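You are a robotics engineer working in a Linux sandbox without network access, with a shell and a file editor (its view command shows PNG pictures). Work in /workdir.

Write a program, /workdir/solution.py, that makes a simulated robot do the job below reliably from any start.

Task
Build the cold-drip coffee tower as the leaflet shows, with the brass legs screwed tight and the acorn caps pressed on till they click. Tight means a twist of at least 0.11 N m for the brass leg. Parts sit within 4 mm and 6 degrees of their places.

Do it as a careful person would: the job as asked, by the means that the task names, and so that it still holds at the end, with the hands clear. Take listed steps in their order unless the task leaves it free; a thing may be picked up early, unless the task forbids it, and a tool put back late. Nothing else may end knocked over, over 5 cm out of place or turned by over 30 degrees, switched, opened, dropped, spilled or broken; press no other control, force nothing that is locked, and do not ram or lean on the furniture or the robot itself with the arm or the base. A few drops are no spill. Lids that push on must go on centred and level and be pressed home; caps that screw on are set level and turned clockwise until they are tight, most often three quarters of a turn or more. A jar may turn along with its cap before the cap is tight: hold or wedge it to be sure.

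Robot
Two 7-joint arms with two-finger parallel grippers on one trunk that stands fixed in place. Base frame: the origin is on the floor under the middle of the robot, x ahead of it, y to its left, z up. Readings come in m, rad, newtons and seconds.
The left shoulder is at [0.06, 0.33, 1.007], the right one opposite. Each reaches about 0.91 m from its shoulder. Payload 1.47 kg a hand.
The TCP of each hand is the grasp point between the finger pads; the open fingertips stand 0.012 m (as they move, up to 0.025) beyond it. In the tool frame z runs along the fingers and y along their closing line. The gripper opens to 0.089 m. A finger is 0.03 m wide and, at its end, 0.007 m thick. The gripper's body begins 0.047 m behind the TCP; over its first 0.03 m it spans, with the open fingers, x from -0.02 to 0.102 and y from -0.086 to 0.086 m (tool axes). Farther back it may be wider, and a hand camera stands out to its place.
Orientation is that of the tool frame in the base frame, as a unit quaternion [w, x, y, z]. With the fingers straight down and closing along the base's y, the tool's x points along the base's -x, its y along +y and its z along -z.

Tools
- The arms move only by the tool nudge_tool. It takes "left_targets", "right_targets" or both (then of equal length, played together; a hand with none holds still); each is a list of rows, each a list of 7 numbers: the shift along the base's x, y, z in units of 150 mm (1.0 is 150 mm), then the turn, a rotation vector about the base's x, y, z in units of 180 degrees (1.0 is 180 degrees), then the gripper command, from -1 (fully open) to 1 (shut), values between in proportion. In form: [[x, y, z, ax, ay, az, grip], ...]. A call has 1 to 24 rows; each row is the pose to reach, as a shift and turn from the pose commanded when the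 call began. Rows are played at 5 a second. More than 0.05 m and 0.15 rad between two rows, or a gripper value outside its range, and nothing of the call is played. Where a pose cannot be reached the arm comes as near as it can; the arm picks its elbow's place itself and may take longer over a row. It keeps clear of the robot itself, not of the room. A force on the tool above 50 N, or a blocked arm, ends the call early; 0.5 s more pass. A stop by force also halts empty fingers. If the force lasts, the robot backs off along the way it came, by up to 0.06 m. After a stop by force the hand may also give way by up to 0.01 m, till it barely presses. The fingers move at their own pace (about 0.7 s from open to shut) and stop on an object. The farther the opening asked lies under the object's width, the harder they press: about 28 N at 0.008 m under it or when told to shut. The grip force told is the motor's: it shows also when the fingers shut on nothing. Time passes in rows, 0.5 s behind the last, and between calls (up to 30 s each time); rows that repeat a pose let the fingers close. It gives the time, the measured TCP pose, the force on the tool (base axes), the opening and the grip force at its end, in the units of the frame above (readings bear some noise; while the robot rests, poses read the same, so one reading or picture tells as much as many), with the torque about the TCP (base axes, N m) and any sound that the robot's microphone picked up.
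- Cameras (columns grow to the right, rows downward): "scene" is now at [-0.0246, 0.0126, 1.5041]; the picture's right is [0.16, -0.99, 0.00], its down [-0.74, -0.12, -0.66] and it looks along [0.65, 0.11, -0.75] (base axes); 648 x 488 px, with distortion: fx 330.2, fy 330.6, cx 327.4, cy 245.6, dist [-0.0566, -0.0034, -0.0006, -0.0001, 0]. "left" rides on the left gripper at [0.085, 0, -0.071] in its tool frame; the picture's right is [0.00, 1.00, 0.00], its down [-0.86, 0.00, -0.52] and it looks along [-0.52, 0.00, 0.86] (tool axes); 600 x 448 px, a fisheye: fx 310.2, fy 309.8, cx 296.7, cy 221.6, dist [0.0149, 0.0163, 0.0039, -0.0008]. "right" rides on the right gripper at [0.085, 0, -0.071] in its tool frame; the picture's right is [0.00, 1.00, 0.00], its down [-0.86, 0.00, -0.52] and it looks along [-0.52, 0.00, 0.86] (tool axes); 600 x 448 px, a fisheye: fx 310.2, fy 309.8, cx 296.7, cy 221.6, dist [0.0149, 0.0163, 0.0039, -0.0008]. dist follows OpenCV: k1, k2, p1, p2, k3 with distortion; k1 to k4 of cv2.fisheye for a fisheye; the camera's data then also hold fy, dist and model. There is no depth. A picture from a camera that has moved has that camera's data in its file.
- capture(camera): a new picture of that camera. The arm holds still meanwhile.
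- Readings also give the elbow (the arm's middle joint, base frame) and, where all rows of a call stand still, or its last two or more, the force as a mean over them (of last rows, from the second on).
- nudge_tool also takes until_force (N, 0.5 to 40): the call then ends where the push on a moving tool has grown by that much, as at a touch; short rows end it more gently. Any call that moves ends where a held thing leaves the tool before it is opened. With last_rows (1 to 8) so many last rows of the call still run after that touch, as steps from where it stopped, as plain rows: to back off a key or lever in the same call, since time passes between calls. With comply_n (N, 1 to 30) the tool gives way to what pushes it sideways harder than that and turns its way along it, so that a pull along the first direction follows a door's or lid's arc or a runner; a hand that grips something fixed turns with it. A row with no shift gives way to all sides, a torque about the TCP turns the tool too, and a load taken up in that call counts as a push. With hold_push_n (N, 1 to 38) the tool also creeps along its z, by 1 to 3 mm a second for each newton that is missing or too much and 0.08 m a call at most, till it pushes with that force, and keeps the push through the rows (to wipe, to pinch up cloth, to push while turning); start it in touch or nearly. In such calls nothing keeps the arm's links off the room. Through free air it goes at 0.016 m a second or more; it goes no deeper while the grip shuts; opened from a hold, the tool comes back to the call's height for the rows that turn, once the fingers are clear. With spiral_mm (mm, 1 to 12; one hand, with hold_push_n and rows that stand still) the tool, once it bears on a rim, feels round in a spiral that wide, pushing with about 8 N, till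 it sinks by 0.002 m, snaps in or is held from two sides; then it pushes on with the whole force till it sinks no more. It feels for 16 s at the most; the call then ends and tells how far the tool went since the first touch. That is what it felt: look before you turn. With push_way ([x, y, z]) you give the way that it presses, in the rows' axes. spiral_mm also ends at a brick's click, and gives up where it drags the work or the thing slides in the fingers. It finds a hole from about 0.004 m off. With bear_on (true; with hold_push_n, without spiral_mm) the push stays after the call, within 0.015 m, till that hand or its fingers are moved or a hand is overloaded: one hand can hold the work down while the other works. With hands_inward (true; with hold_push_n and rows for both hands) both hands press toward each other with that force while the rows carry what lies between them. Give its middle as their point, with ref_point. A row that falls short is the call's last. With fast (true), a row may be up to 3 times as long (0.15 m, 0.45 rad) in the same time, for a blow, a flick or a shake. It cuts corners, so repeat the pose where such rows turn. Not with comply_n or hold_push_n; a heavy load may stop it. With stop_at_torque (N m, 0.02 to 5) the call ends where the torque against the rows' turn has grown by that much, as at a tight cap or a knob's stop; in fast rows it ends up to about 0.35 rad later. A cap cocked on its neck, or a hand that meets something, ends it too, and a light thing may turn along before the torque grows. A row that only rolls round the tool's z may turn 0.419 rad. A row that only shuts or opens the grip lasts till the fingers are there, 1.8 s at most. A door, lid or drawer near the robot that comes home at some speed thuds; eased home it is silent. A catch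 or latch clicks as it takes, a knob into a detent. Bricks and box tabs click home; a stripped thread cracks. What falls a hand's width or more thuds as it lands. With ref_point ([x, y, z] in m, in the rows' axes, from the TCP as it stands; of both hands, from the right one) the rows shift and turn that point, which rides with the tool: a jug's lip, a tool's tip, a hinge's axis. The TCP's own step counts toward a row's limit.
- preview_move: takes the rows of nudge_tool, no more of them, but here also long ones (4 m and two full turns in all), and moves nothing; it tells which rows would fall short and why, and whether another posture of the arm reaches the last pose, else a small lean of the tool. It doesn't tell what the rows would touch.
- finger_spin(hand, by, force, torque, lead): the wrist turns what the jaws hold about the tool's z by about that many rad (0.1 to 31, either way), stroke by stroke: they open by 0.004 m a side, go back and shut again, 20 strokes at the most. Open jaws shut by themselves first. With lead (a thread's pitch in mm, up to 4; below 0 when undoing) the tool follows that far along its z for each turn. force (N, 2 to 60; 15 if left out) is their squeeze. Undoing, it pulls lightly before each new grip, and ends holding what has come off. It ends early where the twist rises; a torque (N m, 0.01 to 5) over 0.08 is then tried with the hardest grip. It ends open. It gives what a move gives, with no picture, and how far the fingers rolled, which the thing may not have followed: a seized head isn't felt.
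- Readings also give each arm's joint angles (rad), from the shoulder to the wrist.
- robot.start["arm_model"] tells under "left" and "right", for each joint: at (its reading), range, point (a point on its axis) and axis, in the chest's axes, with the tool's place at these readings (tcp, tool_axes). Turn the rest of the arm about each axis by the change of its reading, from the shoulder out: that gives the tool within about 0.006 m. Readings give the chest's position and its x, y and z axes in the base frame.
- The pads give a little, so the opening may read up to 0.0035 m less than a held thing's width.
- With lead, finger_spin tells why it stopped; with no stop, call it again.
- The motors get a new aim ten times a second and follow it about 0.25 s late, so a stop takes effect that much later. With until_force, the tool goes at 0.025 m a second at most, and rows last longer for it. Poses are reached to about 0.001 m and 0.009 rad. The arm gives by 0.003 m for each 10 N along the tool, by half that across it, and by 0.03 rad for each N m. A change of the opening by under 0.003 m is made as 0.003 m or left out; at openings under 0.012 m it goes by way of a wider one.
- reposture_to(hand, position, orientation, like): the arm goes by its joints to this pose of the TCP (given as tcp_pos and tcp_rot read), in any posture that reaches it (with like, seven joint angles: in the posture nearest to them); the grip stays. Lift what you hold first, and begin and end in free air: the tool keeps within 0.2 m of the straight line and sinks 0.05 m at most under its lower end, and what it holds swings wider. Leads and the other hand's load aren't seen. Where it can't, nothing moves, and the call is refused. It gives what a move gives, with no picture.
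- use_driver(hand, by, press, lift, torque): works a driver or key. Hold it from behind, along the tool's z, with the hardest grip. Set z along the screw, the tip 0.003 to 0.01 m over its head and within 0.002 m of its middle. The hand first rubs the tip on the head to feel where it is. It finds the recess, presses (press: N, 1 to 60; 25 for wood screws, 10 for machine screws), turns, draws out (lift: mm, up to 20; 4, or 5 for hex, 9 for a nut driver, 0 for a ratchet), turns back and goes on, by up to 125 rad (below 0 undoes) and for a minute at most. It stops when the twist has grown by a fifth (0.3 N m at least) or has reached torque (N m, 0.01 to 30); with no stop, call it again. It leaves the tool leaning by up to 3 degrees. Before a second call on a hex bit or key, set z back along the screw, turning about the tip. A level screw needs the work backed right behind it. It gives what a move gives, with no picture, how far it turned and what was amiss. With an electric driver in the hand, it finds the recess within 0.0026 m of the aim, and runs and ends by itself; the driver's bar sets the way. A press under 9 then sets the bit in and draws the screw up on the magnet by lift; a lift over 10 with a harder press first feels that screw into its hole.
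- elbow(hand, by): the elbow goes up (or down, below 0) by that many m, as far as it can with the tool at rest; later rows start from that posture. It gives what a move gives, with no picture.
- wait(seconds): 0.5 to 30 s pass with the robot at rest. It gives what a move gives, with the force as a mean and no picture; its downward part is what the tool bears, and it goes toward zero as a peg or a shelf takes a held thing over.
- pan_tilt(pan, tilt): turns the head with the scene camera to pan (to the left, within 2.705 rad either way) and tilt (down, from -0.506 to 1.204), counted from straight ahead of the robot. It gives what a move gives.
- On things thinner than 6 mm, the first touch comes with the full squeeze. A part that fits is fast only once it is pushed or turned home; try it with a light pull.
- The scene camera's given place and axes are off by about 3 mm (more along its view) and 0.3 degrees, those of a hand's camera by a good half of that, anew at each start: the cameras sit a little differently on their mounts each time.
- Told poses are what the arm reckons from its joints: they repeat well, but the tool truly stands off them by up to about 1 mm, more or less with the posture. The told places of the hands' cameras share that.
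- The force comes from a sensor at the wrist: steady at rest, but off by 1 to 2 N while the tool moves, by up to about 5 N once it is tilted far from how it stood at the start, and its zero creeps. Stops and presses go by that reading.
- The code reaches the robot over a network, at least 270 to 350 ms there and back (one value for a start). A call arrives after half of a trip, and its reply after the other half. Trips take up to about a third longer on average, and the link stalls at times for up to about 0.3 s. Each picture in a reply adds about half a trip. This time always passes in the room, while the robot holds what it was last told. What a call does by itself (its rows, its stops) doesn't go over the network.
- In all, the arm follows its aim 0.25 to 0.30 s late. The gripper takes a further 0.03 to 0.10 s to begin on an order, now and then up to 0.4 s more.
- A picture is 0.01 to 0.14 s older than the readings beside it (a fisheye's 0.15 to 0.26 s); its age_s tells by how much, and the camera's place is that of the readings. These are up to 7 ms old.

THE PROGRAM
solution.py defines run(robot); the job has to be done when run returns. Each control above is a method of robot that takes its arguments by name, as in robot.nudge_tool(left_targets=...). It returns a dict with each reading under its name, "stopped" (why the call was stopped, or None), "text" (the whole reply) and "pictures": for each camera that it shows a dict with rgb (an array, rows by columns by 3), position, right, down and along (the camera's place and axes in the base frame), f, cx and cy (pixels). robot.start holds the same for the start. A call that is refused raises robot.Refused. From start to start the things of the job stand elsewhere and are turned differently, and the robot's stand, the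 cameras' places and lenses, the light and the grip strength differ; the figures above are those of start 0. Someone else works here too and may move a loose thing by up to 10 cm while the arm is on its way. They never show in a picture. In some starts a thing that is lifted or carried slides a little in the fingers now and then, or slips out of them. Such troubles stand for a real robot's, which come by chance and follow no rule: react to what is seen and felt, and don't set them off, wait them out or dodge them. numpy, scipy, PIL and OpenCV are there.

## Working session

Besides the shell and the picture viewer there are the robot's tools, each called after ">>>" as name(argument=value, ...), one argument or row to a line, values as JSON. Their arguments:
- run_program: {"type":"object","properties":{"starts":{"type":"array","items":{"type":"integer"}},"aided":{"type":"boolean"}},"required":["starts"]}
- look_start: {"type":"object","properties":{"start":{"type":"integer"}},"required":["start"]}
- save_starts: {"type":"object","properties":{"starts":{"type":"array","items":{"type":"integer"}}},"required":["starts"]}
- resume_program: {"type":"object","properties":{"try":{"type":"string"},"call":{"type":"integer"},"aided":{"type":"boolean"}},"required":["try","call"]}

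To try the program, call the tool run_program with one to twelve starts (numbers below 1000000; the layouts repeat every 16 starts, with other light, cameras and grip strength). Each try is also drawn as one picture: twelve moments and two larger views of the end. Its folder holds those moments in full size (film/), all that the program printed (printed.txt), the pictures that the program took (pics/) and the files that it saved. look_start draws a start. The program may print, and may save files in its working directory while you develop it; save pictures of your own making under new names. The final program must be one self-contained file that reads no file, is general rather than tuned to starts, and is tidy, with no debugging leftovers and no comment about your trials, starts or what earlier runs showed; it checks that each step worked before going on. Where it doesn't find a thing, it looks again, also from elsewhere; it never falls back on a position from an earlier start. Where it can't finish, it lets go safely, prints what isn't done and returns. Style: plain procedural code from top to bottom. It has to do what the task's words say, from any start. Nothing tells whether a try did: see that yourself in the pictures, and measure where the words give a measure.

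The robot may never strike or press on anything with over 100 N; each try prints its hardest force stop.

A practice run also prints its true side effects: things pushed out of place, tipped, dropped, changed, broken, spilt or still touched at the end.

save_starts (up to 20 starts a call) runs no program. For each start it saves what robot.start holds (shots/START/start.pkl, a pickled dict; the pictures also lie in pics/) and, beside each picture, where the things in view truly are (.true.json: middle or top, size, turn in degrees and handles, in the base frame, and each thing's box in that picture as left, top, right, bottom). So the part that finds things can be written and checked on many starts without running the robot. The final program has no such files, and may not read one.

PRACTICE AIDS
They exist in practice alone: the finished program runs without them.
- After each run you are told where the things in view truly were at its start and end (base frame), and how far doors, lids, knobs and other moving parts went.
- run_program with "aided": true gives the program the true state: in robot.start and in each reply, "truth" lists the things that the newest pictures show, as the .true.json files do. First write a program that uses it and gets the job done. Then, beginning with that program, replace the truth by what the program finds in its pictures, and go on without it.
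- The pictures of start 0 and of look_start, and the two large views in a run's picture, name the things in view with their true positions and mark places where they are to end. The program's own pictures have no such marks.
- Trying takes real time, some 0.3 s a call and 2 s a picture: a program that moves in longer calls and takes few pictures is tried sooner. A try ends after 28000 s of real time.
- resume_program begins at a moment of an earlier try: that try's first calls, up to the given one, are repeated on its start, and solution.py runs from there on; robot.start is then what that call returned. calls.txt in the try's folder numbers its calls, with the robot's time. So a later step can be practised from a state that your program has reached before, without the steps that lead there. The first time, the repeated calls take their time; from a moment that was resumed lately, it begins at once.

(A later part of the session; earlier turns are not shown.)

>>> run_program(
  starts=[110,111,112,113,114,115,116,117,118,119,120,121],
  aided=false,
)

```text
start 110: the program ran to its end; ended at 1494 s after 562 calls; force stops 0; side effects: none; picture: runs/045_start110/film.png
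truly, at the start (base frame, m): coffee tower base middle [0.677, 0.078, 0.77], turned -118.0 degrees; wide-hole shelf middle [0.533, 0.414, 0.785], turned -99.0 degrees; narrow-hole shelf middle [0.695, 0.387, 0.785], turned -99.0 degrees; black post middle [0.469, -0.131, 0.819], turned -86.0 degrees; black post middle [0.549, -0.125, 0.819], turned -86.0 degrees; black post middle [0.629, -0.119, 0.819], turned -86.0 degrees; black post middle [0.708, -0.113, 0.819], turned -86.0 degrees; cold brew carafe middle [0.488, -0.308, 0.801], turned -86.0 degrees; grounds cup middle [0.598, -0.31, 0.795], turned -86.0 degrees; stem filter middle [0.537, -0.228, 0.802], turned -86.0 degrees; drip tank middle [0.717, -0.288, 0.811], turned -86.0 degrees; drip tank lid middle [0.672, -0.19, 0.777], turned -86.0 degrees; brass leg middle [0.474, 0.286, 0.832], turned -99.0 degrees; brass leg middle [0.553, 0.273, 0.832], turned -99.0 degrees; brass leg middle [0.631, 0.26, 0.832], turned -99.0 degrees; brass leg middle [0.71, 0.247, 0.832], turned -99.0 degrees
truly, at the end (base frame, m): coffee tower base middle [0.512, 0.079, 0.77], turned -118.0 degrees; wide-hole shelf middle [0.512, 0.08, 0.895], turned 62.0 degrees; narrow-hole shelf middle [0.512, 0.079, 1.002], turned 62.0 degrees; black post middle [0.443, 0.05, 0.959], turned -66.0 degrees; black post middle [0.528, 0.005, 0.959], turned -72.0 degrees; black post middle [0.497, 0.153, 0.959], turned -57.0 degrees; black post middle [0.582, 0.109, 0.959], turned -64.0 degrees; cold brew carafe middle [0.513, 0.079, 0.819], turned -23.0 degrees; grounds cup middle [0.512, 0.079, 0.913], turned -46.0 degrees; stem filter middle [0.512, 0.078, 0.924], turned -56.0 degrees; drip tank middle [0.512, 0.079, 1.034],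 turned -47.0 degrees; drip tank lid middle [0.511, 0.079, 1.093], turned -56.0 degrees; brass leg middle [0.528, 0.006, 0.85], turned -121.0 degrees; brass leg middle [0.582, 0.108, 0.85], turned -109.0 degrees; brass leg middle [0.443, 0.05, 0.85], turned -124.0 degrees; brass leg middle [0.497, 0.153, 0.85], turned -108.0 degrees
The tower is built.

start 111: the program ran to its end; ended at 1444 s after 536 calls; force stops 0; side effects: none; picture: runs/045_start111/film.png
truly, at the start (base frame, m): coffee tower base middle [0.66, 0.079, 0.77], turned 92.0 degrees; wide-hole shelf middle [0.529, 0.433, 0.785], turned -84.0 degrees; narrow-hole shelf middle [0.692, 0.448, 0.785], turned -84.0 degrees; black post middle [0.477, -0.094, 0.819], turned -90.0 degrees; black post middle [0.557, -0.093, 0.819], turned -90.0 degrees; black post middle [0.637, -0.093, 0.819], turned -90.0 degrees; black post middle [0.717, -0.093, 0.819], turned -90.0 degrees; cold brew carafe middle [0.483, -0.272, 0.801], turned -90.0 degrees; grounds cup middle [0.593, -0.281, 0.795], turned -90.0 degrees; stem filter middle [0.537, -0.195, 0.802], turned -90.0 degrees; drip tank middle [0.713, -0.268, 0.811], turned -90.0 degrees; drip tank lid middle [0.675, -0.167, 0.777], turned -90.0 degrees; brass leg middle [0.504, 0.294, 0.832], turned -84.0 degrees; brass leg middle [0.584, 0.301, 0.832], turned -84.0 degrees; brass leg middle [0.663, 0.309, 0.832], turned -84.0 degrees; brass leg middle [0.743, 0.317, 0.832], turned -84.0 degrees
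truly, at the end (base frame, m): coffee tower base middle [0.54, 0.1, 0.77], turned 91.0 degrees; wide-hole shelf middle [0.54, 0.1, 0.895], turned 91.0 degrees; narrow-hole shelf middle [0.541, 0.1, 1.002], turned 91.0 degrees; black post middle [0.494, 0.041, 0.959], turned -78.0 degrees; black post middle [0.589, 0.043, 0.959], turned -80.0 degrees; black post middle [0.491, 0.156, 0.959], turned -64.0 degrees; black post middle [0.587, 0.159, 0.959], turned -66.0 degrees; cold brew carafe middle [0.541, 0.099, 0.819], turned -11.0 degrees; grounds cup middle [0.54, 0.1, 0.913], turned -53.0 degrees; stem filter middle [0.539, 0.1, 0.924], turned -65.0 degrees; drip tank middle [0.542, 0.101, 1.034], turned -54.0 degrees; drip tank lid middle [0.543, 0.101, 1.093], turned -65.0 degrees; brass leg middle [0.59, 0.043, 0.85], turned -105.0 degrees; brass leg middle [0.587, 0.159, 0.85], turned -97.0 degrees; brass leg middle [0.494, 0.04, 0.85], turned -113.0 degrees; brass leg middle [0.491, 0.156, 0.85], turned -103.0 degrees
The tower is built.

start 112: the program ran to its end; ended at 1542 s after 557 calls; force stops 0; side effects: none; picture: runs/045_start112/film.png
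truly, at the start (base frame, m): coffee tower base middle [0.63, 0.106, 0.77], turned -114.0 degrees; wide-hole shelf middle [0.526, 0.47, 0.785], turned -100.0 degrees; narrow-hole shelf middle [0.688, 0.442, 0.785], turned -100.0 degrees; black post middle [0.459, -0.145, 0.819], turned -76.0 degrees; black post middle [0.537, -0.125, 0.819], turned -76.0 degrees; black post middle [0.614, -0.106, 0.819], turned -76.0 degrees; black post middle [0.692, -0.086, 0.819], turned -76.0 degrees; cold brew carafe middle [0.508, -0.316, 0.801], turned -76.0 degrees; grounds cup middle [0.617, -0.299, 0.795], turned -76.0 degrees; stem filter middle [0.592, -0.227, 0.802], turned 55.0 degrees; drip tank middle [0.73, -0.257, 0.811], turned -76.0 degrees; drip tank lid middle [0.669, -0.168, 0.777], turned -76.0 degrees; brass leg middle [0.466, 0.343, 0.832], turned -100.0 degrees; brass leg middle [0.544, 0.329, 0.832], turned -100.0 degrees; brass leg middle [0.623, 0.315, 0.832], turned -100.0 degrees; brass leg middle [0.702, 0.302, 0.832], turned -100.0 degrees
truly, at the end (base frame, m): coffee tower base middle [0.502, 0.088, 0.77], turned -118.0 degrees; wide-hole shelf middle [0.503, 0.089, 0.895], turned 62.0 degrees; narrow-hole shelf middle [0.502, 0.088, 1.002], turned -118.0 degrees; black post middle [0.433, 0.059, 0.959], turned -54.0 degrees; black post middle [0.517, 0.014, 0.959], turned -85.0 degrees; black post middle [0.488, 0.162, 0.959], turned -37.0 degrees; black post middle [0.572, 0.117, 0.959], turned -57.0 degrees; cold brew carafe middle [0.502, 0.088, 0.819], turned -11.0 degrees; grounds cup middle [0.503, 0.088, 0.913], turned -12.0 degrees; stem filter middle [0.504, 0.088, 0.924], turned 87.0 degrees; drip tank middle [0.503, 0.088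, 1.034], turned -39.0 degrees; drip tank lid middle [0.503, 0.087, 1.093], turned -47.0 degrees; brass leg middle [0.517, 0.014, 0.85], turned -139.0 degrees; brass leg middle [0.572, 0.117, 0.85], turned -123.0 degrees; brass leg middle [0.433, 0.06, 0.85], turned -134.0 degrees; brass leg middle [0.487, 0.162, 0.85], turned -112.0 degrees
The tower is built.

start 113: the program ran to its end; ended at 1463 s after 555 calls; force stops 0; side effects: none; picture: runs/045_start113/film.png
truly, at the start (base frame, m): coffee tower base middle [0.716, 0.062, 0.77], turned 80.0 degrees; wide-hole shelf middle [0.613, 0.387, 0.785], turned -82.0 degrees; narrow-hole shelf middle [0.776, 0.408, 0.785], turned -82.0 degrees; black post middle [0.56, -0.18, 0.819], turned -81.0 degrees; black post middle [0.639, -0.168, 0.819], turned -81.0 degrees; black post middle [0.718, -0.156, 0.819], turned -81.0 degrees; black post middle [0.797, -0.144, 0.819], turned -81.0 degrees; cold brew carafe middle [0.591, -0.355, 0.801], turned -81.0 degrees; grounds cup middle [0.702, -0.349, 0.795], turned -81.0 degrees; stem filter middle [0.691, -0.257, 0.802], turned -101.0 degrees; drip tank middle [0.818, -0.318, 0.811], turned -81.0 degrees; drip tank lid middle [0.767, -0.224, 0.777], turned -81.0 degrees; brass leg middle [0.594, 0.247, 0.832], turned -82.0 degrees; brass leg middle [0.673, 0.257, 0.832], turned -82.0 degrees; brass leg middle [0.752, 0.268, 0.832], turned -82.0 degrees; brass leg middle [0.832, 0.278, 0.832], turned -82.0 degrees
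truly, at the end (base frame, m): coffee tower base middle [0.598, 0.039, 0.77], turned 77.0 degrees; wide-hole shelf middle [0.598, 0.04, 0.895], turned -103.0 degrees; narrow-hole shelf middle [0.598, 0.039, 1.002], turned -102.0 degrees; black post middle [0.538, -0.007, 0.959], turned -64.0 degrees; black post middle [0.632, -0.028, 0.959], turned -70.0 degrees; black post middle [0.563, 0.107, 0.959], turned -67.0 degrees; black post middle [0.657, 0.086, 0.959], turned -61.0 degrees; cold brew carafe middle [0.598, 0.039, 0.819], turned 2.0 degrees; grounds cup middle [0.598, 0.04, 0.913], turned -45.0 degrees; stem filter middle [0.598, 0.04, 0.924], turned -73.0 degrees; drip tank middle [0.599, 0.039, 1.034], turned -48.0 degrees; drip tank lid middle [0.598, 0.04, 1.093], turned -55.0 degrees; brass leg middle [0.632, -0.028, 0.85], turned -101.0 degrees; brass leg middle [0.657, 0.086, 0.85], turned -98.0 degrees; brass leg middle [0.538, -0.007, 0.85], turned -111.0 degrees; brass leg middle [0.564, 0.107, 0.85], turned -100.0 degrees
The tower is built.

start 114: the program ran to its end; ended at 1454 s after 552 calls; force stops 0; side effects: none; picture: runs/045_start114/film.png
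truly, at the start (base frame, m): coffee tower base middle [0.702, 0.135, 0.77], turned 109.0 degrees; wide-hole shelf middle [0.552, 0.441, 0.785], turned -83.0 degrees; narrow-hole shelf middle [0.715, 0.462, 0.785], turned -83.0 degrees; black post middle [0.529, -0.04, 0.819], turned -92.0 degrees; black post middle [0.609, -0.042, 0.819], turned -92.0 degrees; black post middle [0.689, -0.044, 0.819], turned -92.0 degrees; black post middle [0.769, -0.047, 0.819], turned -92.0 degrees; cold brew carafe middle [0.528, -0.218, 0.801], turned -92.0 degrees; grounds cup middle [0.638, -0.231, 0.795], turned -92.0 degrees; stem filter middle [0.586, -0.143, 0.802], turned -92.0 degrees; drip tank middle [0.758, -0.222, 0.811], turned -92.0 degrees; drip tank lid middle [0.725, -0.12, 0.777], turned -92.0 degrees; brass leg middle [0.532, 0.301, 0.832], turned -83.0 degrees; brass leg middle [0.611, 0.311, 0.832], turned -83.0 degrees; brass leg middle [0.691, 0.322, 0.832], turned -83.0 degrees; brass leg middle [0.77, 0.332, 0.832], turned -83.0 degrees
truly, at the end (base frame, m): coffee tower base middle [0.554, 0.12, 0.77], turned 114.0 degrees; wide-hole shelf middle [0.555, 0.12, 0.895], turned 114.0 degrees; narrow-hole shelf middle [0.555, 0.12, 1.002], turned 114.0 degrees; black post middle [0.533, 0.048, 0.959], turned -5.0 degrees; black post middle [0.487, 0.154, 0.959], turned -59.0 degrees; black post middle [0.622, 0.086, 0.959], turned -79.0 degrees; black post middle [0.575, 0.193, 0.959], turned -67.0 degrees; cold brew carafe middle [0.555, 0.12, 0.819], turned 6.0 degrees; grounds cup middle [0.555, 0.119, 0.913], turned -59.0 degrees; stem filter middle [0.555, 0.119, 0.924], turned -68.0 degrees; drip tank middle [0.555, 0.119, 1.034], turned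 -58.0 degrees; drip tank lid middle [0.555, 0.119, 1.093], turned -67.0 degrees; brass leg middle [0.622, 0.086, 0.85], turned -99.0 degrees; brass leg middle [0.534, 0.048, 0.85], turned -108.0 degrees; brass leg middle [0.575, 0.193, 0.85], turned -93.0 degrees; brass leg middle [0.487, 0.154, 0.85], turned -101.0 degrees
The tower is built.

start 115: the program ran to its end; ended at 1454 s after 553 calls; force stops 0; side effects: none; picture: runs/045_start115/film.png
truly, at the start (base frame, m): coffee tower base middle [0.658, 0.083, 0.77], turned -6.0 degrees; wide-hole shelf middle [0.531, 0.413, 0.785], turned -87.0 degrees; narrow-hole shelf middle [0.695, 0.422, 0.785], turned -87.0 degrees; black post middle [0.479, -0.117, 0.819], turned -83.0 degrees; black post middle [0.559, -0.108, 0.819], turned -83.0 degrees; black post middle [0.638, -0.098, 0.819], turned -83.0 degrees; black post middle [0.718, -0.088, 0.819], turned -83.0 degrees; cold brew carafe middle [0.506, -0.293, 0.801], turned -83.0 degrees; grounds cup middle [0.617, -0.29, 0.795], turned -83.0 degrees; stem filter middle [0.552, -0.211, 0.802], turned -83.0 degrees; drip tank middle [0.734, -0.262, 0.811], turned -83.0 degrees; drip tank lid middle [0.685, -0.166, 0.777], turned -83.0 degrees; brass leg middle [0.501, 0.275, 0.832], turned -87.0 degrees; brass leg middle [0.58, 0.28, 0.832], turned -87.0 degrees; brass leg middle [0.66, 0.284, 0.832], turned -87.0 degrees; brass leg middle [0.74, 0.289, 0.832], turned -87.0 degrees
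truly, at the end (base frame, m): coffee tower base middle [0.538, 0.074, 0.77], turned -4.0 degrees; wide-hole shelf middle [0.538, 0.074, 0.895], turned 176.0 degrees; narrow-hole shelf middle [0.538, 0.075, 1.002], turned 176.0 degrees; black post middle [0.477, 0.03, 0.959], turned -69.0 degrees; black post middle [0.484, 0.126, 0.959], turned -59.0 degrees; black post middle [0.593, 0.022, 0.959], turned -60.0 degrees; black post middle [0.6, 0.118, 0.959], turned -64.0 degrees; cold brew carafe middle [0.538, 0.075, 0.819], turned -94.0 degrees; grounds cup middle [0.538, 0.074, 0.913], turned -47.0 degrees; stem filter middle [0.536, 0.074, 0.924], turned -57.0 degrees; drip tank middle [0.538, 0.075, 1.034], turned -62.0 degrees; drip tank lid middle [0.538, 0.076, 1.093], turned -58.0 degrees; brass leg middle [0.593, 0.022, 0.85], turned -107.0 degrees; brass leg middle [0.599, 0.118, 0.85], turned -99.0 degrees; brass leg middle [0.477, 0.03, 0.85], turned -113.0 degrees; brass leg middle [0.484, 0.126, 0.85], turned -105.0 degrees
The tower is built.

start 116: the program ran to its end; ended at 1440 s after 550 calls; force stops 0; side effects: none; picture: runs/045_start116/film.png
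truly, at the start (base frame, m): coffee tower base middle [0.702, 0.07, 0.77], turned 11.0 degrees; wide-hole shelf middle [0.611, 0.45, 0.785], turned -92.0 degrees; narrow-hole shelf middle [0.775, 0.443, 0.785], turned -92.0 degrees; black post middle [0.574, -0.12, 0.819], turned -86.0 degrees; black post middle [0.654, -0.114, 0.819], turned -86.0 degrees; black post middle [0.734, -0.108, 0.819], turned -86.0 degrees; black post middle [0.814, -0.103, 0.819], turned -86.0 degrees; cold brew carafe middle [0.592, -0.297, 0.801], turned -86.0 degrees; grounds cup middle [0.702, -0.299, 0.795], turned -86.0 degrees; stem filter middle [0.641, -0.217, 0.802], turned -86.0 degrees; drip tank middle [0.821, -0.278, 0.811], turned -86.0 degrees; drip tank lid middle [0.777, -0.18, 0.777], turned -86.0 degrees; brass leg middle [0.567, 0.316, 0.832], turned -92.0 degrees; brass leg middle [0.647, 0.312, 0.832], turned -92.0 degrees; brass leg middle [0.727, 0.309, 0.832], turned -92.0 degrees; brass leg middle [0.807, 0.306, 0.832], turned -92.0 degrees
truly, at the end (base frame, m): coffee tower base middle [0.597, 0.048, 0.77], turned 10.0 degrees; wide-hole shelf middle [0.597, 0.048, 0.895], turned -170.0 degrees; narrow-hole shelf middle [0.596, 0.048, 1.002], turned -170.0 degrees; black post middle [0.548, -0.009, 0.959], turned -75.0 degrees; black post middle [0.531, 0.085, 0.959], turned -53.0 degrees; black post middle [0.662, 0.011, 0.959], turned -75.0 degrees; black post middle [0.645, 0.106, 0.959], turned -66.0 degrees; cold brew carafe middle [0.596, 0.048, 0.819], turned -77.0 degrees; grounds cup middle [0.596, 0.048, 0.913], turned -54.0 degrees; stem filter middle [0.596, 0.048, 0.924], turned -62.0 degrees; drip tank middle [0.597, 0.048, 1.034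], turned -51.0 degrees; drip tank lid middle [0.596, 0.048, 1.093], turned -66.0 degrees; brass leg middle [0.662, 0.011, 0.85], turned -111.0 degrees; brass leg middle [0.645, 0.106, 0.85], turned -104.0 degrees; brass leg middle [0.548, -0.009, 0.85], turned -120.0 degrees; brass leg middle [0.531, 0.085, 0.85], turned -117.0 degrees
The tower is built.

start 117: the program ran to its end; ended at 1465 s after 539 calls; force stops 0; side effects: none; picture: runs/045_start117/film.png
truly, at the start (base frame, m): coffee tower base middle [0.633, 0.114, 0.77], turned -146.0 degrees; wide-hole shelf middle [0.525, 0.457, 0.785], turned -89.0 degrees; narrow-hole shelf middle [0.689, 0.46, 0.785], turned -89.0 degrees; black post middle [0.469, -0.091, 0.819], turned -84.0 degrees; black post middle [0.549, -0.083, 0.819], turned -84.0 degrees; black post middle [0.628, -0.074, 0.819], turned -84.0 degrees; black post middle [0.708, -0.065, 0.819], turned -84.0 degrees; cold brew carafe middle [0.494, -0.268, 0.801], turned -84.0 degrees; grounds cup middle [0.604, -0.266, 0.795], turned -84.0 degrees; stem filter middle [0.54, -0.186, 0.802], turned -84.0 degrees; drip tank middle [0.722, -0.24, 0.811], turned -84.0 degrees; drip tank lid middle [0.674, -0.143, 0.777], turned -84.0 degrees; brass leg middle [0.489, 0.32, 0.832], turned -89.0 degrees; brass leg middle [0.569, 0.321, 0.832], turned -89.0 degrees; brass leg middle [0.649, 0.323, 0.832], turned -89.0 degrees; brass leg middle [0.729, 0.324, 0.832], turned -89.0 degrees
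truly, at the end (base frame, m): coffee tower base middle [0.525, 0.115, 0.77], turned -146.0 degrees; wide-hole shelf middle [0.525, 0.116, 0.895], turned -146.0 degrees; narrow-hole shelf middle [0.524, 0.115, 1.002], turned -147.0 degrees; black post middle [0.503, 0.043, 0.959], turned -73.0 degrees; black post middle [0.45, 0.124, 0.959], turned -72.0 degrees; black post middle [0.599, 0.107, 0.959], turned -68.0 degrees; black post middle [0.547, 0.187, 0.959], turned -59.0 degrees; cold brew carafe middle [0.525, 0.116, 0.819], turned -60.0 degrees; grounds cup middle [0.525, 0.115, 0.913], turned -47.0 degrees; stem filter middle [0.525, 0.115, 0.924], turned -59.0 degrees; drip tank middle [0.525, 0.116, 1.034], turned -48.0 degrees; drip tank lid middle [0.525, 0.116, 1.093], turned -57.0 degrees; brass leg middle [0.6, 0.107, 0.85], turned -106.0 degrees; brass leg middle [0.503, 0.043, 0.85], turned -117.0 degrees; brass leg middle [0.547, 0.187, 0.85], turned -101.0 degrees; brass leg middle [0.45, 0.123, 0.85], turned -109.0 degrees
The tower is built.

start 118: the program ran to its end; ended at 1597 s after 609 calls; force stops 0; side effects: none; picture: runs/045_start118/film.png
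truly, at the start (base frame, m): coffee tower base middle [0.662, 0.001, 0.77], turned 127.0 degrees; wide-hole shelf middle [0.492, 0.349, 0.785], turned -90.0 degrees; narrow-hole shelf middle [0.656, 0.35, 0.785], turned -90.0 degrees; black post middle [0.479, -0.214, 0.819], turned -88.0 degrees; black post middle [0.559, -0.211, 0.819], turned -88.0 degrees; black post middle [0.638, -0.207, 0.819], turned -88.0 degrees; black post middle [0.718, -0.204, 0.819], turned -88.0 degrees; cold brew carafe middle [0.491, -0.392, 0.801], turned -88.0 degrees; grounds cup middle [0.602, -0.397, 0.795], turned -88.0 degrees; stem filter middle [0.543, -0.313, 0.802], turned -88.0 degrees; drip tank middle [0.721, -0.379, 0.811], turned -88.0 degrees; drip tank lid middle [0.68, -0.28, 0.777], turned -88.0 degrees; brass leg middle [0.454, 0.212, 0.832], turned -90.0 degrees; brass leg middle [0.534, 0.213, 0.832], turned -90.0 degrees; brass leg middle [0.614, 0.213, 0.832], turned -90.0 degrees; brass leg middle [0.694, 0.214, 0.832], turned -90.0 degrees
truly, at the end (base frame, m): coffee tower base middle [0.511, -0.004, 0.77], turned 131.0 degrees; wide-hole shelf middle [0.511, -0.004, 0.895], turned 131.0 degrees; narrow-hole shelf middle [0.511, -0.004, 1.002], turned -48.0 degrees; black post middle [0.437, 0.008, 0.959], turned -73.0 degrees; black post middle [0.514, -0.079, 0.959], turned -96.0 degrees; black post middle [0.509, 0.071, 0.959], turned -46.0 degrees; black post middle [0.586, -0.016, 0.959], turned -68.0 degrees; cold brew carafe middle [0.512, -0.004, 0.819], turned 50.0 degrees; grounds cup middle [0.511, -0.004, 0.913], turned -44.0 degrees; stem filter middle [0.51, -0.004, 0.924], turned -54.0 degrees; drip tank middle [0.511, -0.003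, 1.034], turned -48.0 degrees; drip tank lid middle [0.511, -0.003, 1.093], turned -57.0 degrees; brass leg middle [0.586, -0.016, 0.85], turned -107.0 degrees; brass leg middle [0.514, -0.079, 0.85], turned -117.0 degrees; brass leg middle [0.509, 0.071, 0.85], turned -106.0 degrees; brass leg middle [0.437, 0.008, 0.85], turned -116.0 degrees
The tower is built.

start 119: the program ran to its end; ended at 1417 s after 537 calls; force stops 0; side effects: none; picture: runs/045_start119/film.png
truly, at the start (base frame, m): coffee tower base middle [0.597, 0.105, 0.77], turned -146.0 degrees; wide-hole shelf middle [0.51, 0.446, 0.785], turned -79.0 degrees; narrow-hole shelf middle [0.671, 0.477, 0.785], turned -79.0 degrees; black post middle [0.474, -0.1, 0.819], turned -89.0 degrees; black post middle [0.554, -0.099, 0.819], turned -89.0 degrees; black post middle [0.634, -0.099, 0.819], turned -89.0 degrees; black post middle [0.714, -0.098, 0.819], turned -89.0 degrees; cold brew carafe middle [0.481, -0.278, 0.801], turned -89.0 degrees; grounds cup middle [0.591, -0.287, 0.795], turned -89.0 degrees; stem filter middle [0.535, -0.202, 0.802], turned -89.0 degrees; drip tank middle [0.711, -0.273, 0.811], turned -89.0 degrees; drip tank lid middle [0.673, -0.172, 0.777], turned -89.0 degrees; brass leg middle [0.498, 0.305, 0.832], turned -79.0 degrees; brass leg middle [0.577, 0.32, 0.832], turned -79.0 degrees; brass leg middle [0.655, 0.336, 0.832], turned -79.0 degrees; brass leg middle [0.734, 0.351, 0.832], turned -79.0 degrees
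truly, at the end (base frame, m): coffee tower base middle [0.544, 0.095, 0.77], turned -146.0 degrees; wide-hole shelf middle [0.544, 0.095, 0.895], turned -146.0 degrees; narrow-hole shelf middle [0.544, 0.095, 1.002], turned -146.0 degrees; black post middle [0.523, 0.023, 0.959], turned -81.0 degrees; black post middle [0.469, 0.102, 0.959], turned -79.0 degrees; black post middle [0.618, 0.088, 0.959], turned -74.0 degrees; black post middle [0.565, 0.168, 0.959], turned -64.0 degrees; cold brew carafe middle [0.543, 0.095, 0.819], turned -67.0 degrees; grounds cup middle [0.545, 0.094, 0.913], turned -52.0 degrees; stem filter middle [0.544, 0.095, 0.924], turned -64.0 degrees; drip tank middle [0.545, 0.095, 1.034], turned -53.0 degrees; drip tank lid middle [0.545, 0.095, 1.093], turned -63.0 degrees; brass leg middle [0.618, 0.088, 0.85], turned -96.0 degrees; brass leg middle [0.522, 0.023, 0.85], turned -109.0 degrees; brass leg middle [0.565, 0.168, 0.85], turned -94.0 degrees; brass leg middle [0.469, 0.103, 0.85], turned -108.0 degrees
The tower is built.

start 120: the program ran to its end; ended at 1562 s after 575 calls; force stops 0; side effects: none; picture: runs/045_start120/film.png
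truly, at the start (base frame, m): coffee tower base middle [0.71, 0.077, 0.77], turned 26.0 degrees; wide-hole shelf middle [0.605, 0.396, 0.785], turned -84.0 degrees; narrow-hole shelf middle [0.768, 0.413, 0.785], turned -84.0 degrees; black post middle [0.567, -0.158, 0.819], turned -87.0 degrees; black post middle [0.647, -0.153, 0.819], turned -87.0 degrees; black post middle [0.727, -0.148, 0.819], turned -87.0 degrees; black post middle [0.807, -0.144, 0.819], turned -87.0 degrees; cold brew carafe middle [0.583, -0.335, 0.801], turned -87.0 degrees; grounds cup middle [0.693, -0.339, 0.795], turned -87.0 degrees; stem filter middle [0.665, -0.255, 0.802], turned -128.0 degrees; drip tank middle [0.812, -0.319, 0.811], turned -87.0 degrees; drip tank lid middle [0.769, -0.22, 0.777], turned -87.0 degrees; brass leg middle [0.581, 0.257, 0.832], turned -84.0 degrees; brass leg middle [0.66, 0.265, 0.832], turned -84.0 degrees; brass leg middle [0.74, 0.273, 0.832], turned -84.0 degrees; brass leg middle [0.819, 0.281, 0.832], turned -84.0 degrees
truly, at the end (base frame, m): coffee tower base middle [0.597, 0.041, 0.77], turned 26.0 degrees; wide-hole shelf middle [0.596, 0.042, 0.895], turned 26.0 degrees; narrow-hole shelf middle [0.597, 0.041, 1.002], turned -154.0 degrees; black post middle [0.566, -0.027, 0.959], turned -74.0 degrees; black post middle [0.524, 0.06, 0.959], turned -75.0 degrees; black post middle [0.67, 0.023, 0.959], turned -72.0 degrees; black post middle [0.628, 0.11, 0.959], turned -63.0 degrees; cold brew carafe middle [0.597, 0.042, 0.819], turned -63.0 degrees; grounds cup middle [0.597, 0.041, 0.913], turned -40.0 degrees; stem filter middle [0.596, 0.041, 0.924], turned -101.0 degrees; drip tank middle [0.597, 0.041, 1.034],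 turned -53.0 degrees; drip tank lid middle [0.597, 0.041, 1.093], turned -61.0 degrees; brass leg middle [0.67, 0.023, 0.85], turned -101.0 degrees; brass leg middle [0.565, -0.027, 0.85], turned -110.0 degrees; brass leg middle [0.628, 0.11, 0.85], turned -92.0 degrees; brass leg middle [0.524, 0.059, 0.85], turned -111.0 degrees
The tower is built.

start 121: the program ran to its end; ended at 1513 s after 543 calls; force stops 0; side effects: none; picture: runs/045_start121/film.png
truly, at the start (base frame, m): coffee tower base middle [0.605, 0.107, 0.77], turned -111.0 degrees; wide-hole shelf middle [0.495, 0.433, 0.785], turned -92.0 degrees; narrow-hole shelf middle [0.659, 0.428, 0.785], turned -92.0 degrees; black post middle [0.465, -0.112, 0.819], turned -87.0 degrees; black post middle [0.545, -0.108, 0.819], turned -87.0 degrees; black post middle [0.625, -0.104, 0.819], turned -87.0 degrees; black post middle [0.705, -0.1, 0.819], turned -87.0 degrees; cold brew carafe middle [0.479, -0.289, 0.801], turned -87.0 degrees; grounds cup middle [0.589, -0.294, 0.795], turned -87.0 degrees; stem filter middle [0.551, -0.166, 0.802], turned 85.0 degrees; drip tank middle [0.709, -0.275, 0.811], turned -87.0 degrees; drip tank lid middle [0.667, -0.176, 0.777], turned -87.0 degrees; brass leg middle [0.453, 0.298, 0.832], turned -92.0 degrees; brass leg middle [0.533, 0.295, 0.832], turned -92.0 degrees; brass leg middle [0.612, 0.293, 0.832], turned -92.0 degrees; brass leg middle [0.692, 0.29, 0.832], turned -92.0 degrees
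truly, at the end (base frame, m): coffee tower base middle [0.499, 0.093, 0.77], turned -110.0 degrees; wide-hole shelf middle [0.499, 0.093, 0.895], turned 70.0 degrees; narrow-hole shelf middle [0.499, 0.094, 1.002], turned 70.0 degrees; black post middle [0.434, 0.055, 0.959], turned -70.0 degrees; black post middle [0.524, 0.023, 0.959], turned -86.0 degrees; black post middle [0.473, 0.164, 0.959], turned -35.0 degrees; black post middle [0.564, 0.132, 0.959], turned -64.0 degrees; cold brew carafe middle [0.499, 0.093, 0.819], turned -26.0 degrees; grounds cup middle [0.498, 0.094, 0.913], turned -47.0 degrees; stem filter middle [0.498, 0.094, 0.924], turned 76.0 degrees; drip tank middle [0.498, 0.093, 1.034], turned -48.0 degrees; drip tank lid middle [0.497, 0.093, 1.093], turned -58.0 degrees; brass leg middle [0.524, 0.023, 0.85], turned -119.0 degrees; brass leg middle [0.563, 0.132, 0.85], turned -105.0 degrees; brass leg middle [0.434, 0.055, 0.85], turned -119.0 degrees; brass leg middle [0.473, 0.164, 0.85], turned -104.0 degrees
The tower is built.
```

```bash
cd /workdir; ls runs/045_start110 runs/045_start110/film | head -40; head -30 runs/045_start110/calls.txt; grep -c . runs/045_start1*/calls.txt; cat runs/045_start1*/printed.txt
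```

```text
runs/045_start110:
calls.txt
film
film.png
pics
printed.txt
solution.py

runs/045_start110/film:
00_0s.png
01_24s.png
02_66s.png
03_103s.png
04_137s.png
05_183s.png
06_404s.png
07_583s.png
08_779s.png
09_966s.png
10_1323s.png
11_1494s.png
1 3.8 s nudge_tool
2 7.4 s nudge_tool
3 11.3 s nudge_tool
4 14.9 s nudge_tool
5 16.3 s pan_tilt
6 16.6 s capture
7 21.0 s nudge_tool
8 21.3 s capture
9 24.0 s nudge_tool
10 24.3 s capture
11 29.2 s nudge_tool
12 29.5 s capture
13 32.0 s nudge_tool
14 33.4 s nudge_tool
15 33.7 s capture
16 36.9 s nudge_tool
17 41.4 s nudge_tool
18 45.6 s nudge_tool
19 49.9 s nudge_tool
20 54.2 s nudge_tool
21 55.2 s nudge_tool
22 57.0 s nudge_tool
23 59.0 s nudge_tool
24 59.4 s capture
25 62.9 s nudge_tool
26 66.0 s nudge_tool
27 66.3 s capture
28 70.5 s nudge_tool
29 70.8 s capture
30 75.2 s nudge_tool
runs/045_start110/calls.txt:562
runs/045_start111/calls.txt:536
runs/045_start112/calls.txt:557
runs/045_start113/calls.txt:555
runs/045_start114/calls.txt:552
runs/045_start115/calls.txt:553
runs/045_start116/calls.txt:550
runs/045_start117/calls.txt:539
runs/045_start118/calls.txt:609
runs/045_start119/calls.txt:537
runs/045_start120/calls.txt:575
runs/045_start121/calls.txt:543
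The tower is built.
The tower is built.
The tower is built.
The tower is built.
The tower is built.
The tower is built.
The tower is built.
The tower is built.
The tower is built.
The tower is built.
The tower is built.
The tower is built.
```

View /workdir/runs/045_start118/film.png

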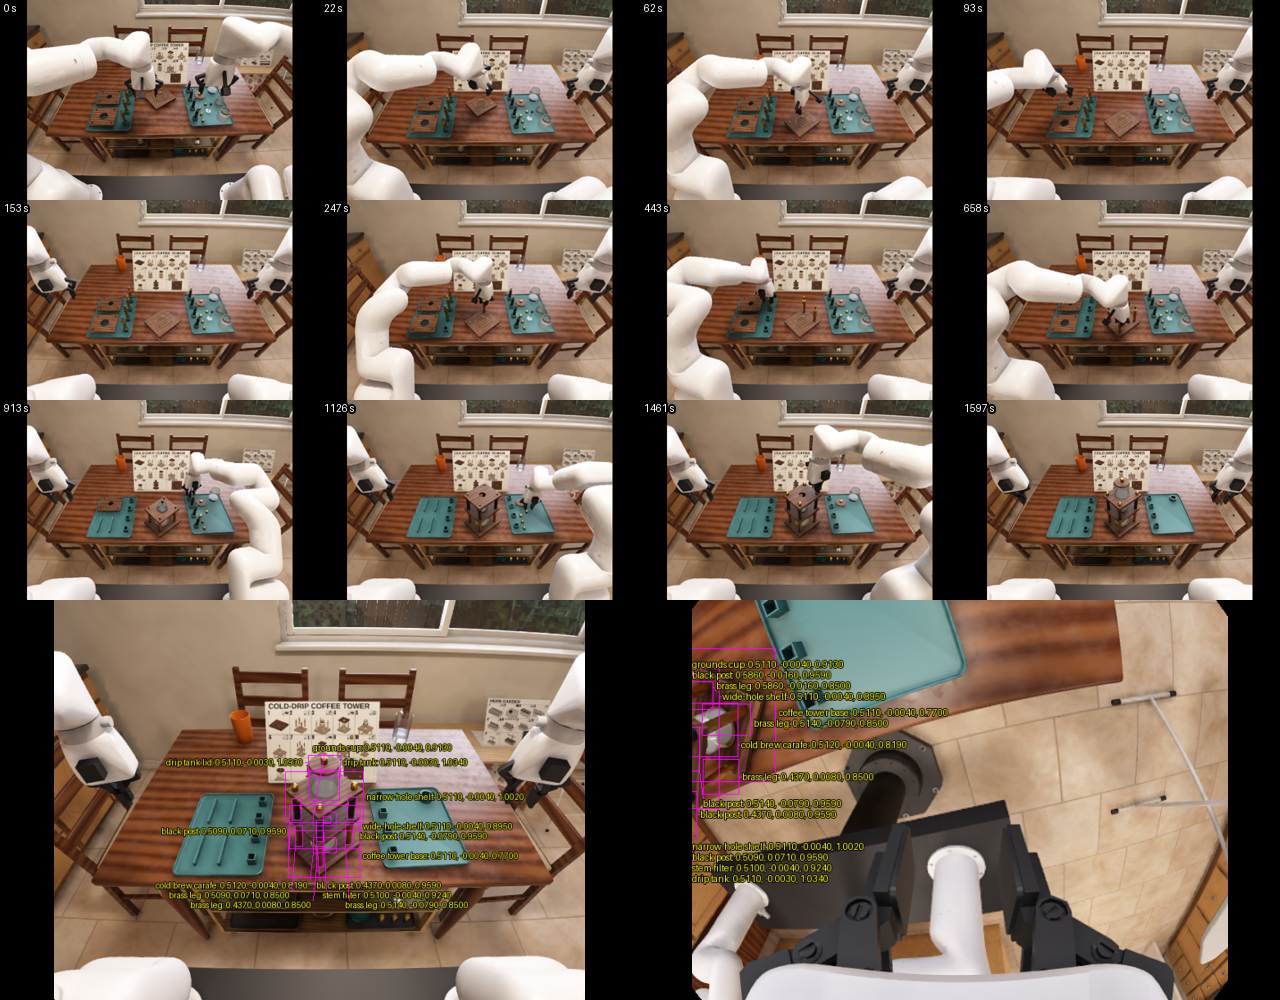

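```bash
cd /workdir && cat /tmp/mont.py; for r in runs/045_start1*; do echo $r $(ls $r/pics/*.png | wc -l) $(grep -c finger_spin $r/calls.txt) $(grep -c reposture $r/calls.txt); done; ls runs/045_start118/pics/*.png | xargs -n1 basename | tr '\n' ' '
```

```text
import sys, glob, cv2, numpy as np
folder=sys.argv[1]; nums=sys.argv[2:]
ims=[]
for n in nums:
    f=glob.glob(f'/workdir/runs/{folder}/pics/{int(n):03d}_*.png')[0]
    im=cv2.imread(f); im=cv2.resize(im,(600,448)); cv2.putText(im,n,(10,30),0,1,(0,255,255),2); ims.append(im)
while len(ims)%3: ims.append(0*ims[0])
cv2.imwrite('/workdir/v/a.png',np.vstack([np.hstack(ims[i:i+3]) for i in range(0,len(ims),3)]))
runs/045_start110 145 8 0
runs/045_start111 145 8 0
runs/045_start112 147 8 0
runs/045_start113 149 8 0
runs/045_start114 147 8 0
runs/045_start115 151 8 0
runs/045_start116 147 8 0
runs/045_start117 145 8 0
runs/045_start118 164 8 2
runs/045_start119 145 8 0
runs/045_start120 155 8 0
runs/045_start121 145 8 0
000_left.png 000_right.png 000_scene.png 008_scene.png 010_left.png 013_left.png 016_left.png 019_left.png 031_left.png 035_left.png 038_left.png 040_left.png 043_left.png 047_left.png 050_left.png 052_left.png 056_right.png 059_right.png 061_right.png 064_right.png 068_right.png 071_right.png 073_right.png 077_left.png 080_left.png 084_left.png 089_left.png 091_left.png 106_left.png 108_left.png 111_left.png 115_left.png 120_left.png 122_left.png 136_left.png 138_left.png 140_left.png 145_left.png 149_left.png 151_left.png 165_left.png 167_left.png 169_left.png 173_left.png 178_left.png 180_left.png 194_left.png 198_right.png 201_right.png 205_right.png 210_right.png 213_right.png 220_right.png 224_left.png 228_left.png 232_left.png 236_left.png 239_left.png 246_left.png 250_right.png 252_right.png 256_right.png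 260_right.png 263_right.png 270_right.png 272_right.png 275_right.png 279_right.png 283_right.png 285_right.png 293_right.png 295_right.png 297_right.png 299_right.png 304_right.png 308_right.png 310_right.png 317_right.png 319_right.png 321_right.png 323_right.png 327_right.png 332_right.png 334_right.png 341_right.png 343_right.png 345_right.png 347_right.png 351_right.png 355_right.png 357_right.png 365_right.png 367_right.png 369_right.png 371_right.png 375_right.png 379_right.png 381_right.png 388_right.png 392_left.png 394_left.png 398_left.png 402_left.png 404_left.png 411_left.png 414_right.png 416_right.png 418_right.png 423_right.png 428_right.png 432_right.png 434_right.png 436_right.png 438_right.png 440_right.png 444_right.png 451_right.png 453_right.png 455_right.png 457_right.png 459_right.png 463_right.png 479_right.png 481_right.png 483_right.png 485_right.png 487_right.png 491_right.png 495_right.png 497_right.png 504_right.png 507_right.png 509_right.png 511_right.png 515_right.png 519_right.png 521_right.png 528_right.png 530_right.png 532_right.png 534_right.png 538_right.png 542_right.png 544_right.png 552_right.png 554_right.png 556_right.png 558_right.png 562_right.png 566_right.png 568_right.png 575_right.png 614_right.png 616_right.png 620_right.png 624_right.png 628_right.png 635_right.png 637_right.png 640_right.png 644_right.png 648_right.png 650_right.png 657_right.png 
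```

```bash
cd /workdir && python3 - <<'E'
import glob, cv2, numpy as np
tiles=[]
for r in sorted(glob.glob('runs/045_start1*')):
    p=sorted(glob.glob(r+'/pics/*_right.png'))[-3]
    im=cv2.resize(cv2.imread(p),(450,336)); cv2.putText(im,r[-3:]+' '+p.split('/')[-1],(5,20),0,0.6,(0,255,255),2); tiles.append(im)
cv2.imwrite('v/a.png',np.vstack([np.hstack(tiles[i:i+4]) for i in range(0,12,4)]))
tiles=[]
for r in sorted(glob.glob('runs/045_start1*')):
    p=sorted(glob.glob(r+'/film/*.png'))[-1]
    im=cv2.imread(p); h,w=im.shape[:2]
    im=im[int(.25*h):int(.78*h),int(.3*w):int(.65*w)]
    im=cv2.resize(im,(400,460),interpolation=cv2.INTER_CUBIC); cv2.putText(im,r[-3:],(5,20),0,0.6,(0,255,255),2); tiles.append(im)
cv2.imwrite('v/b.png',np.vstack([np.hstack(tiles[i:i+4]) for i in range(0,12,4)]))
E
```

```text
(no output)
```

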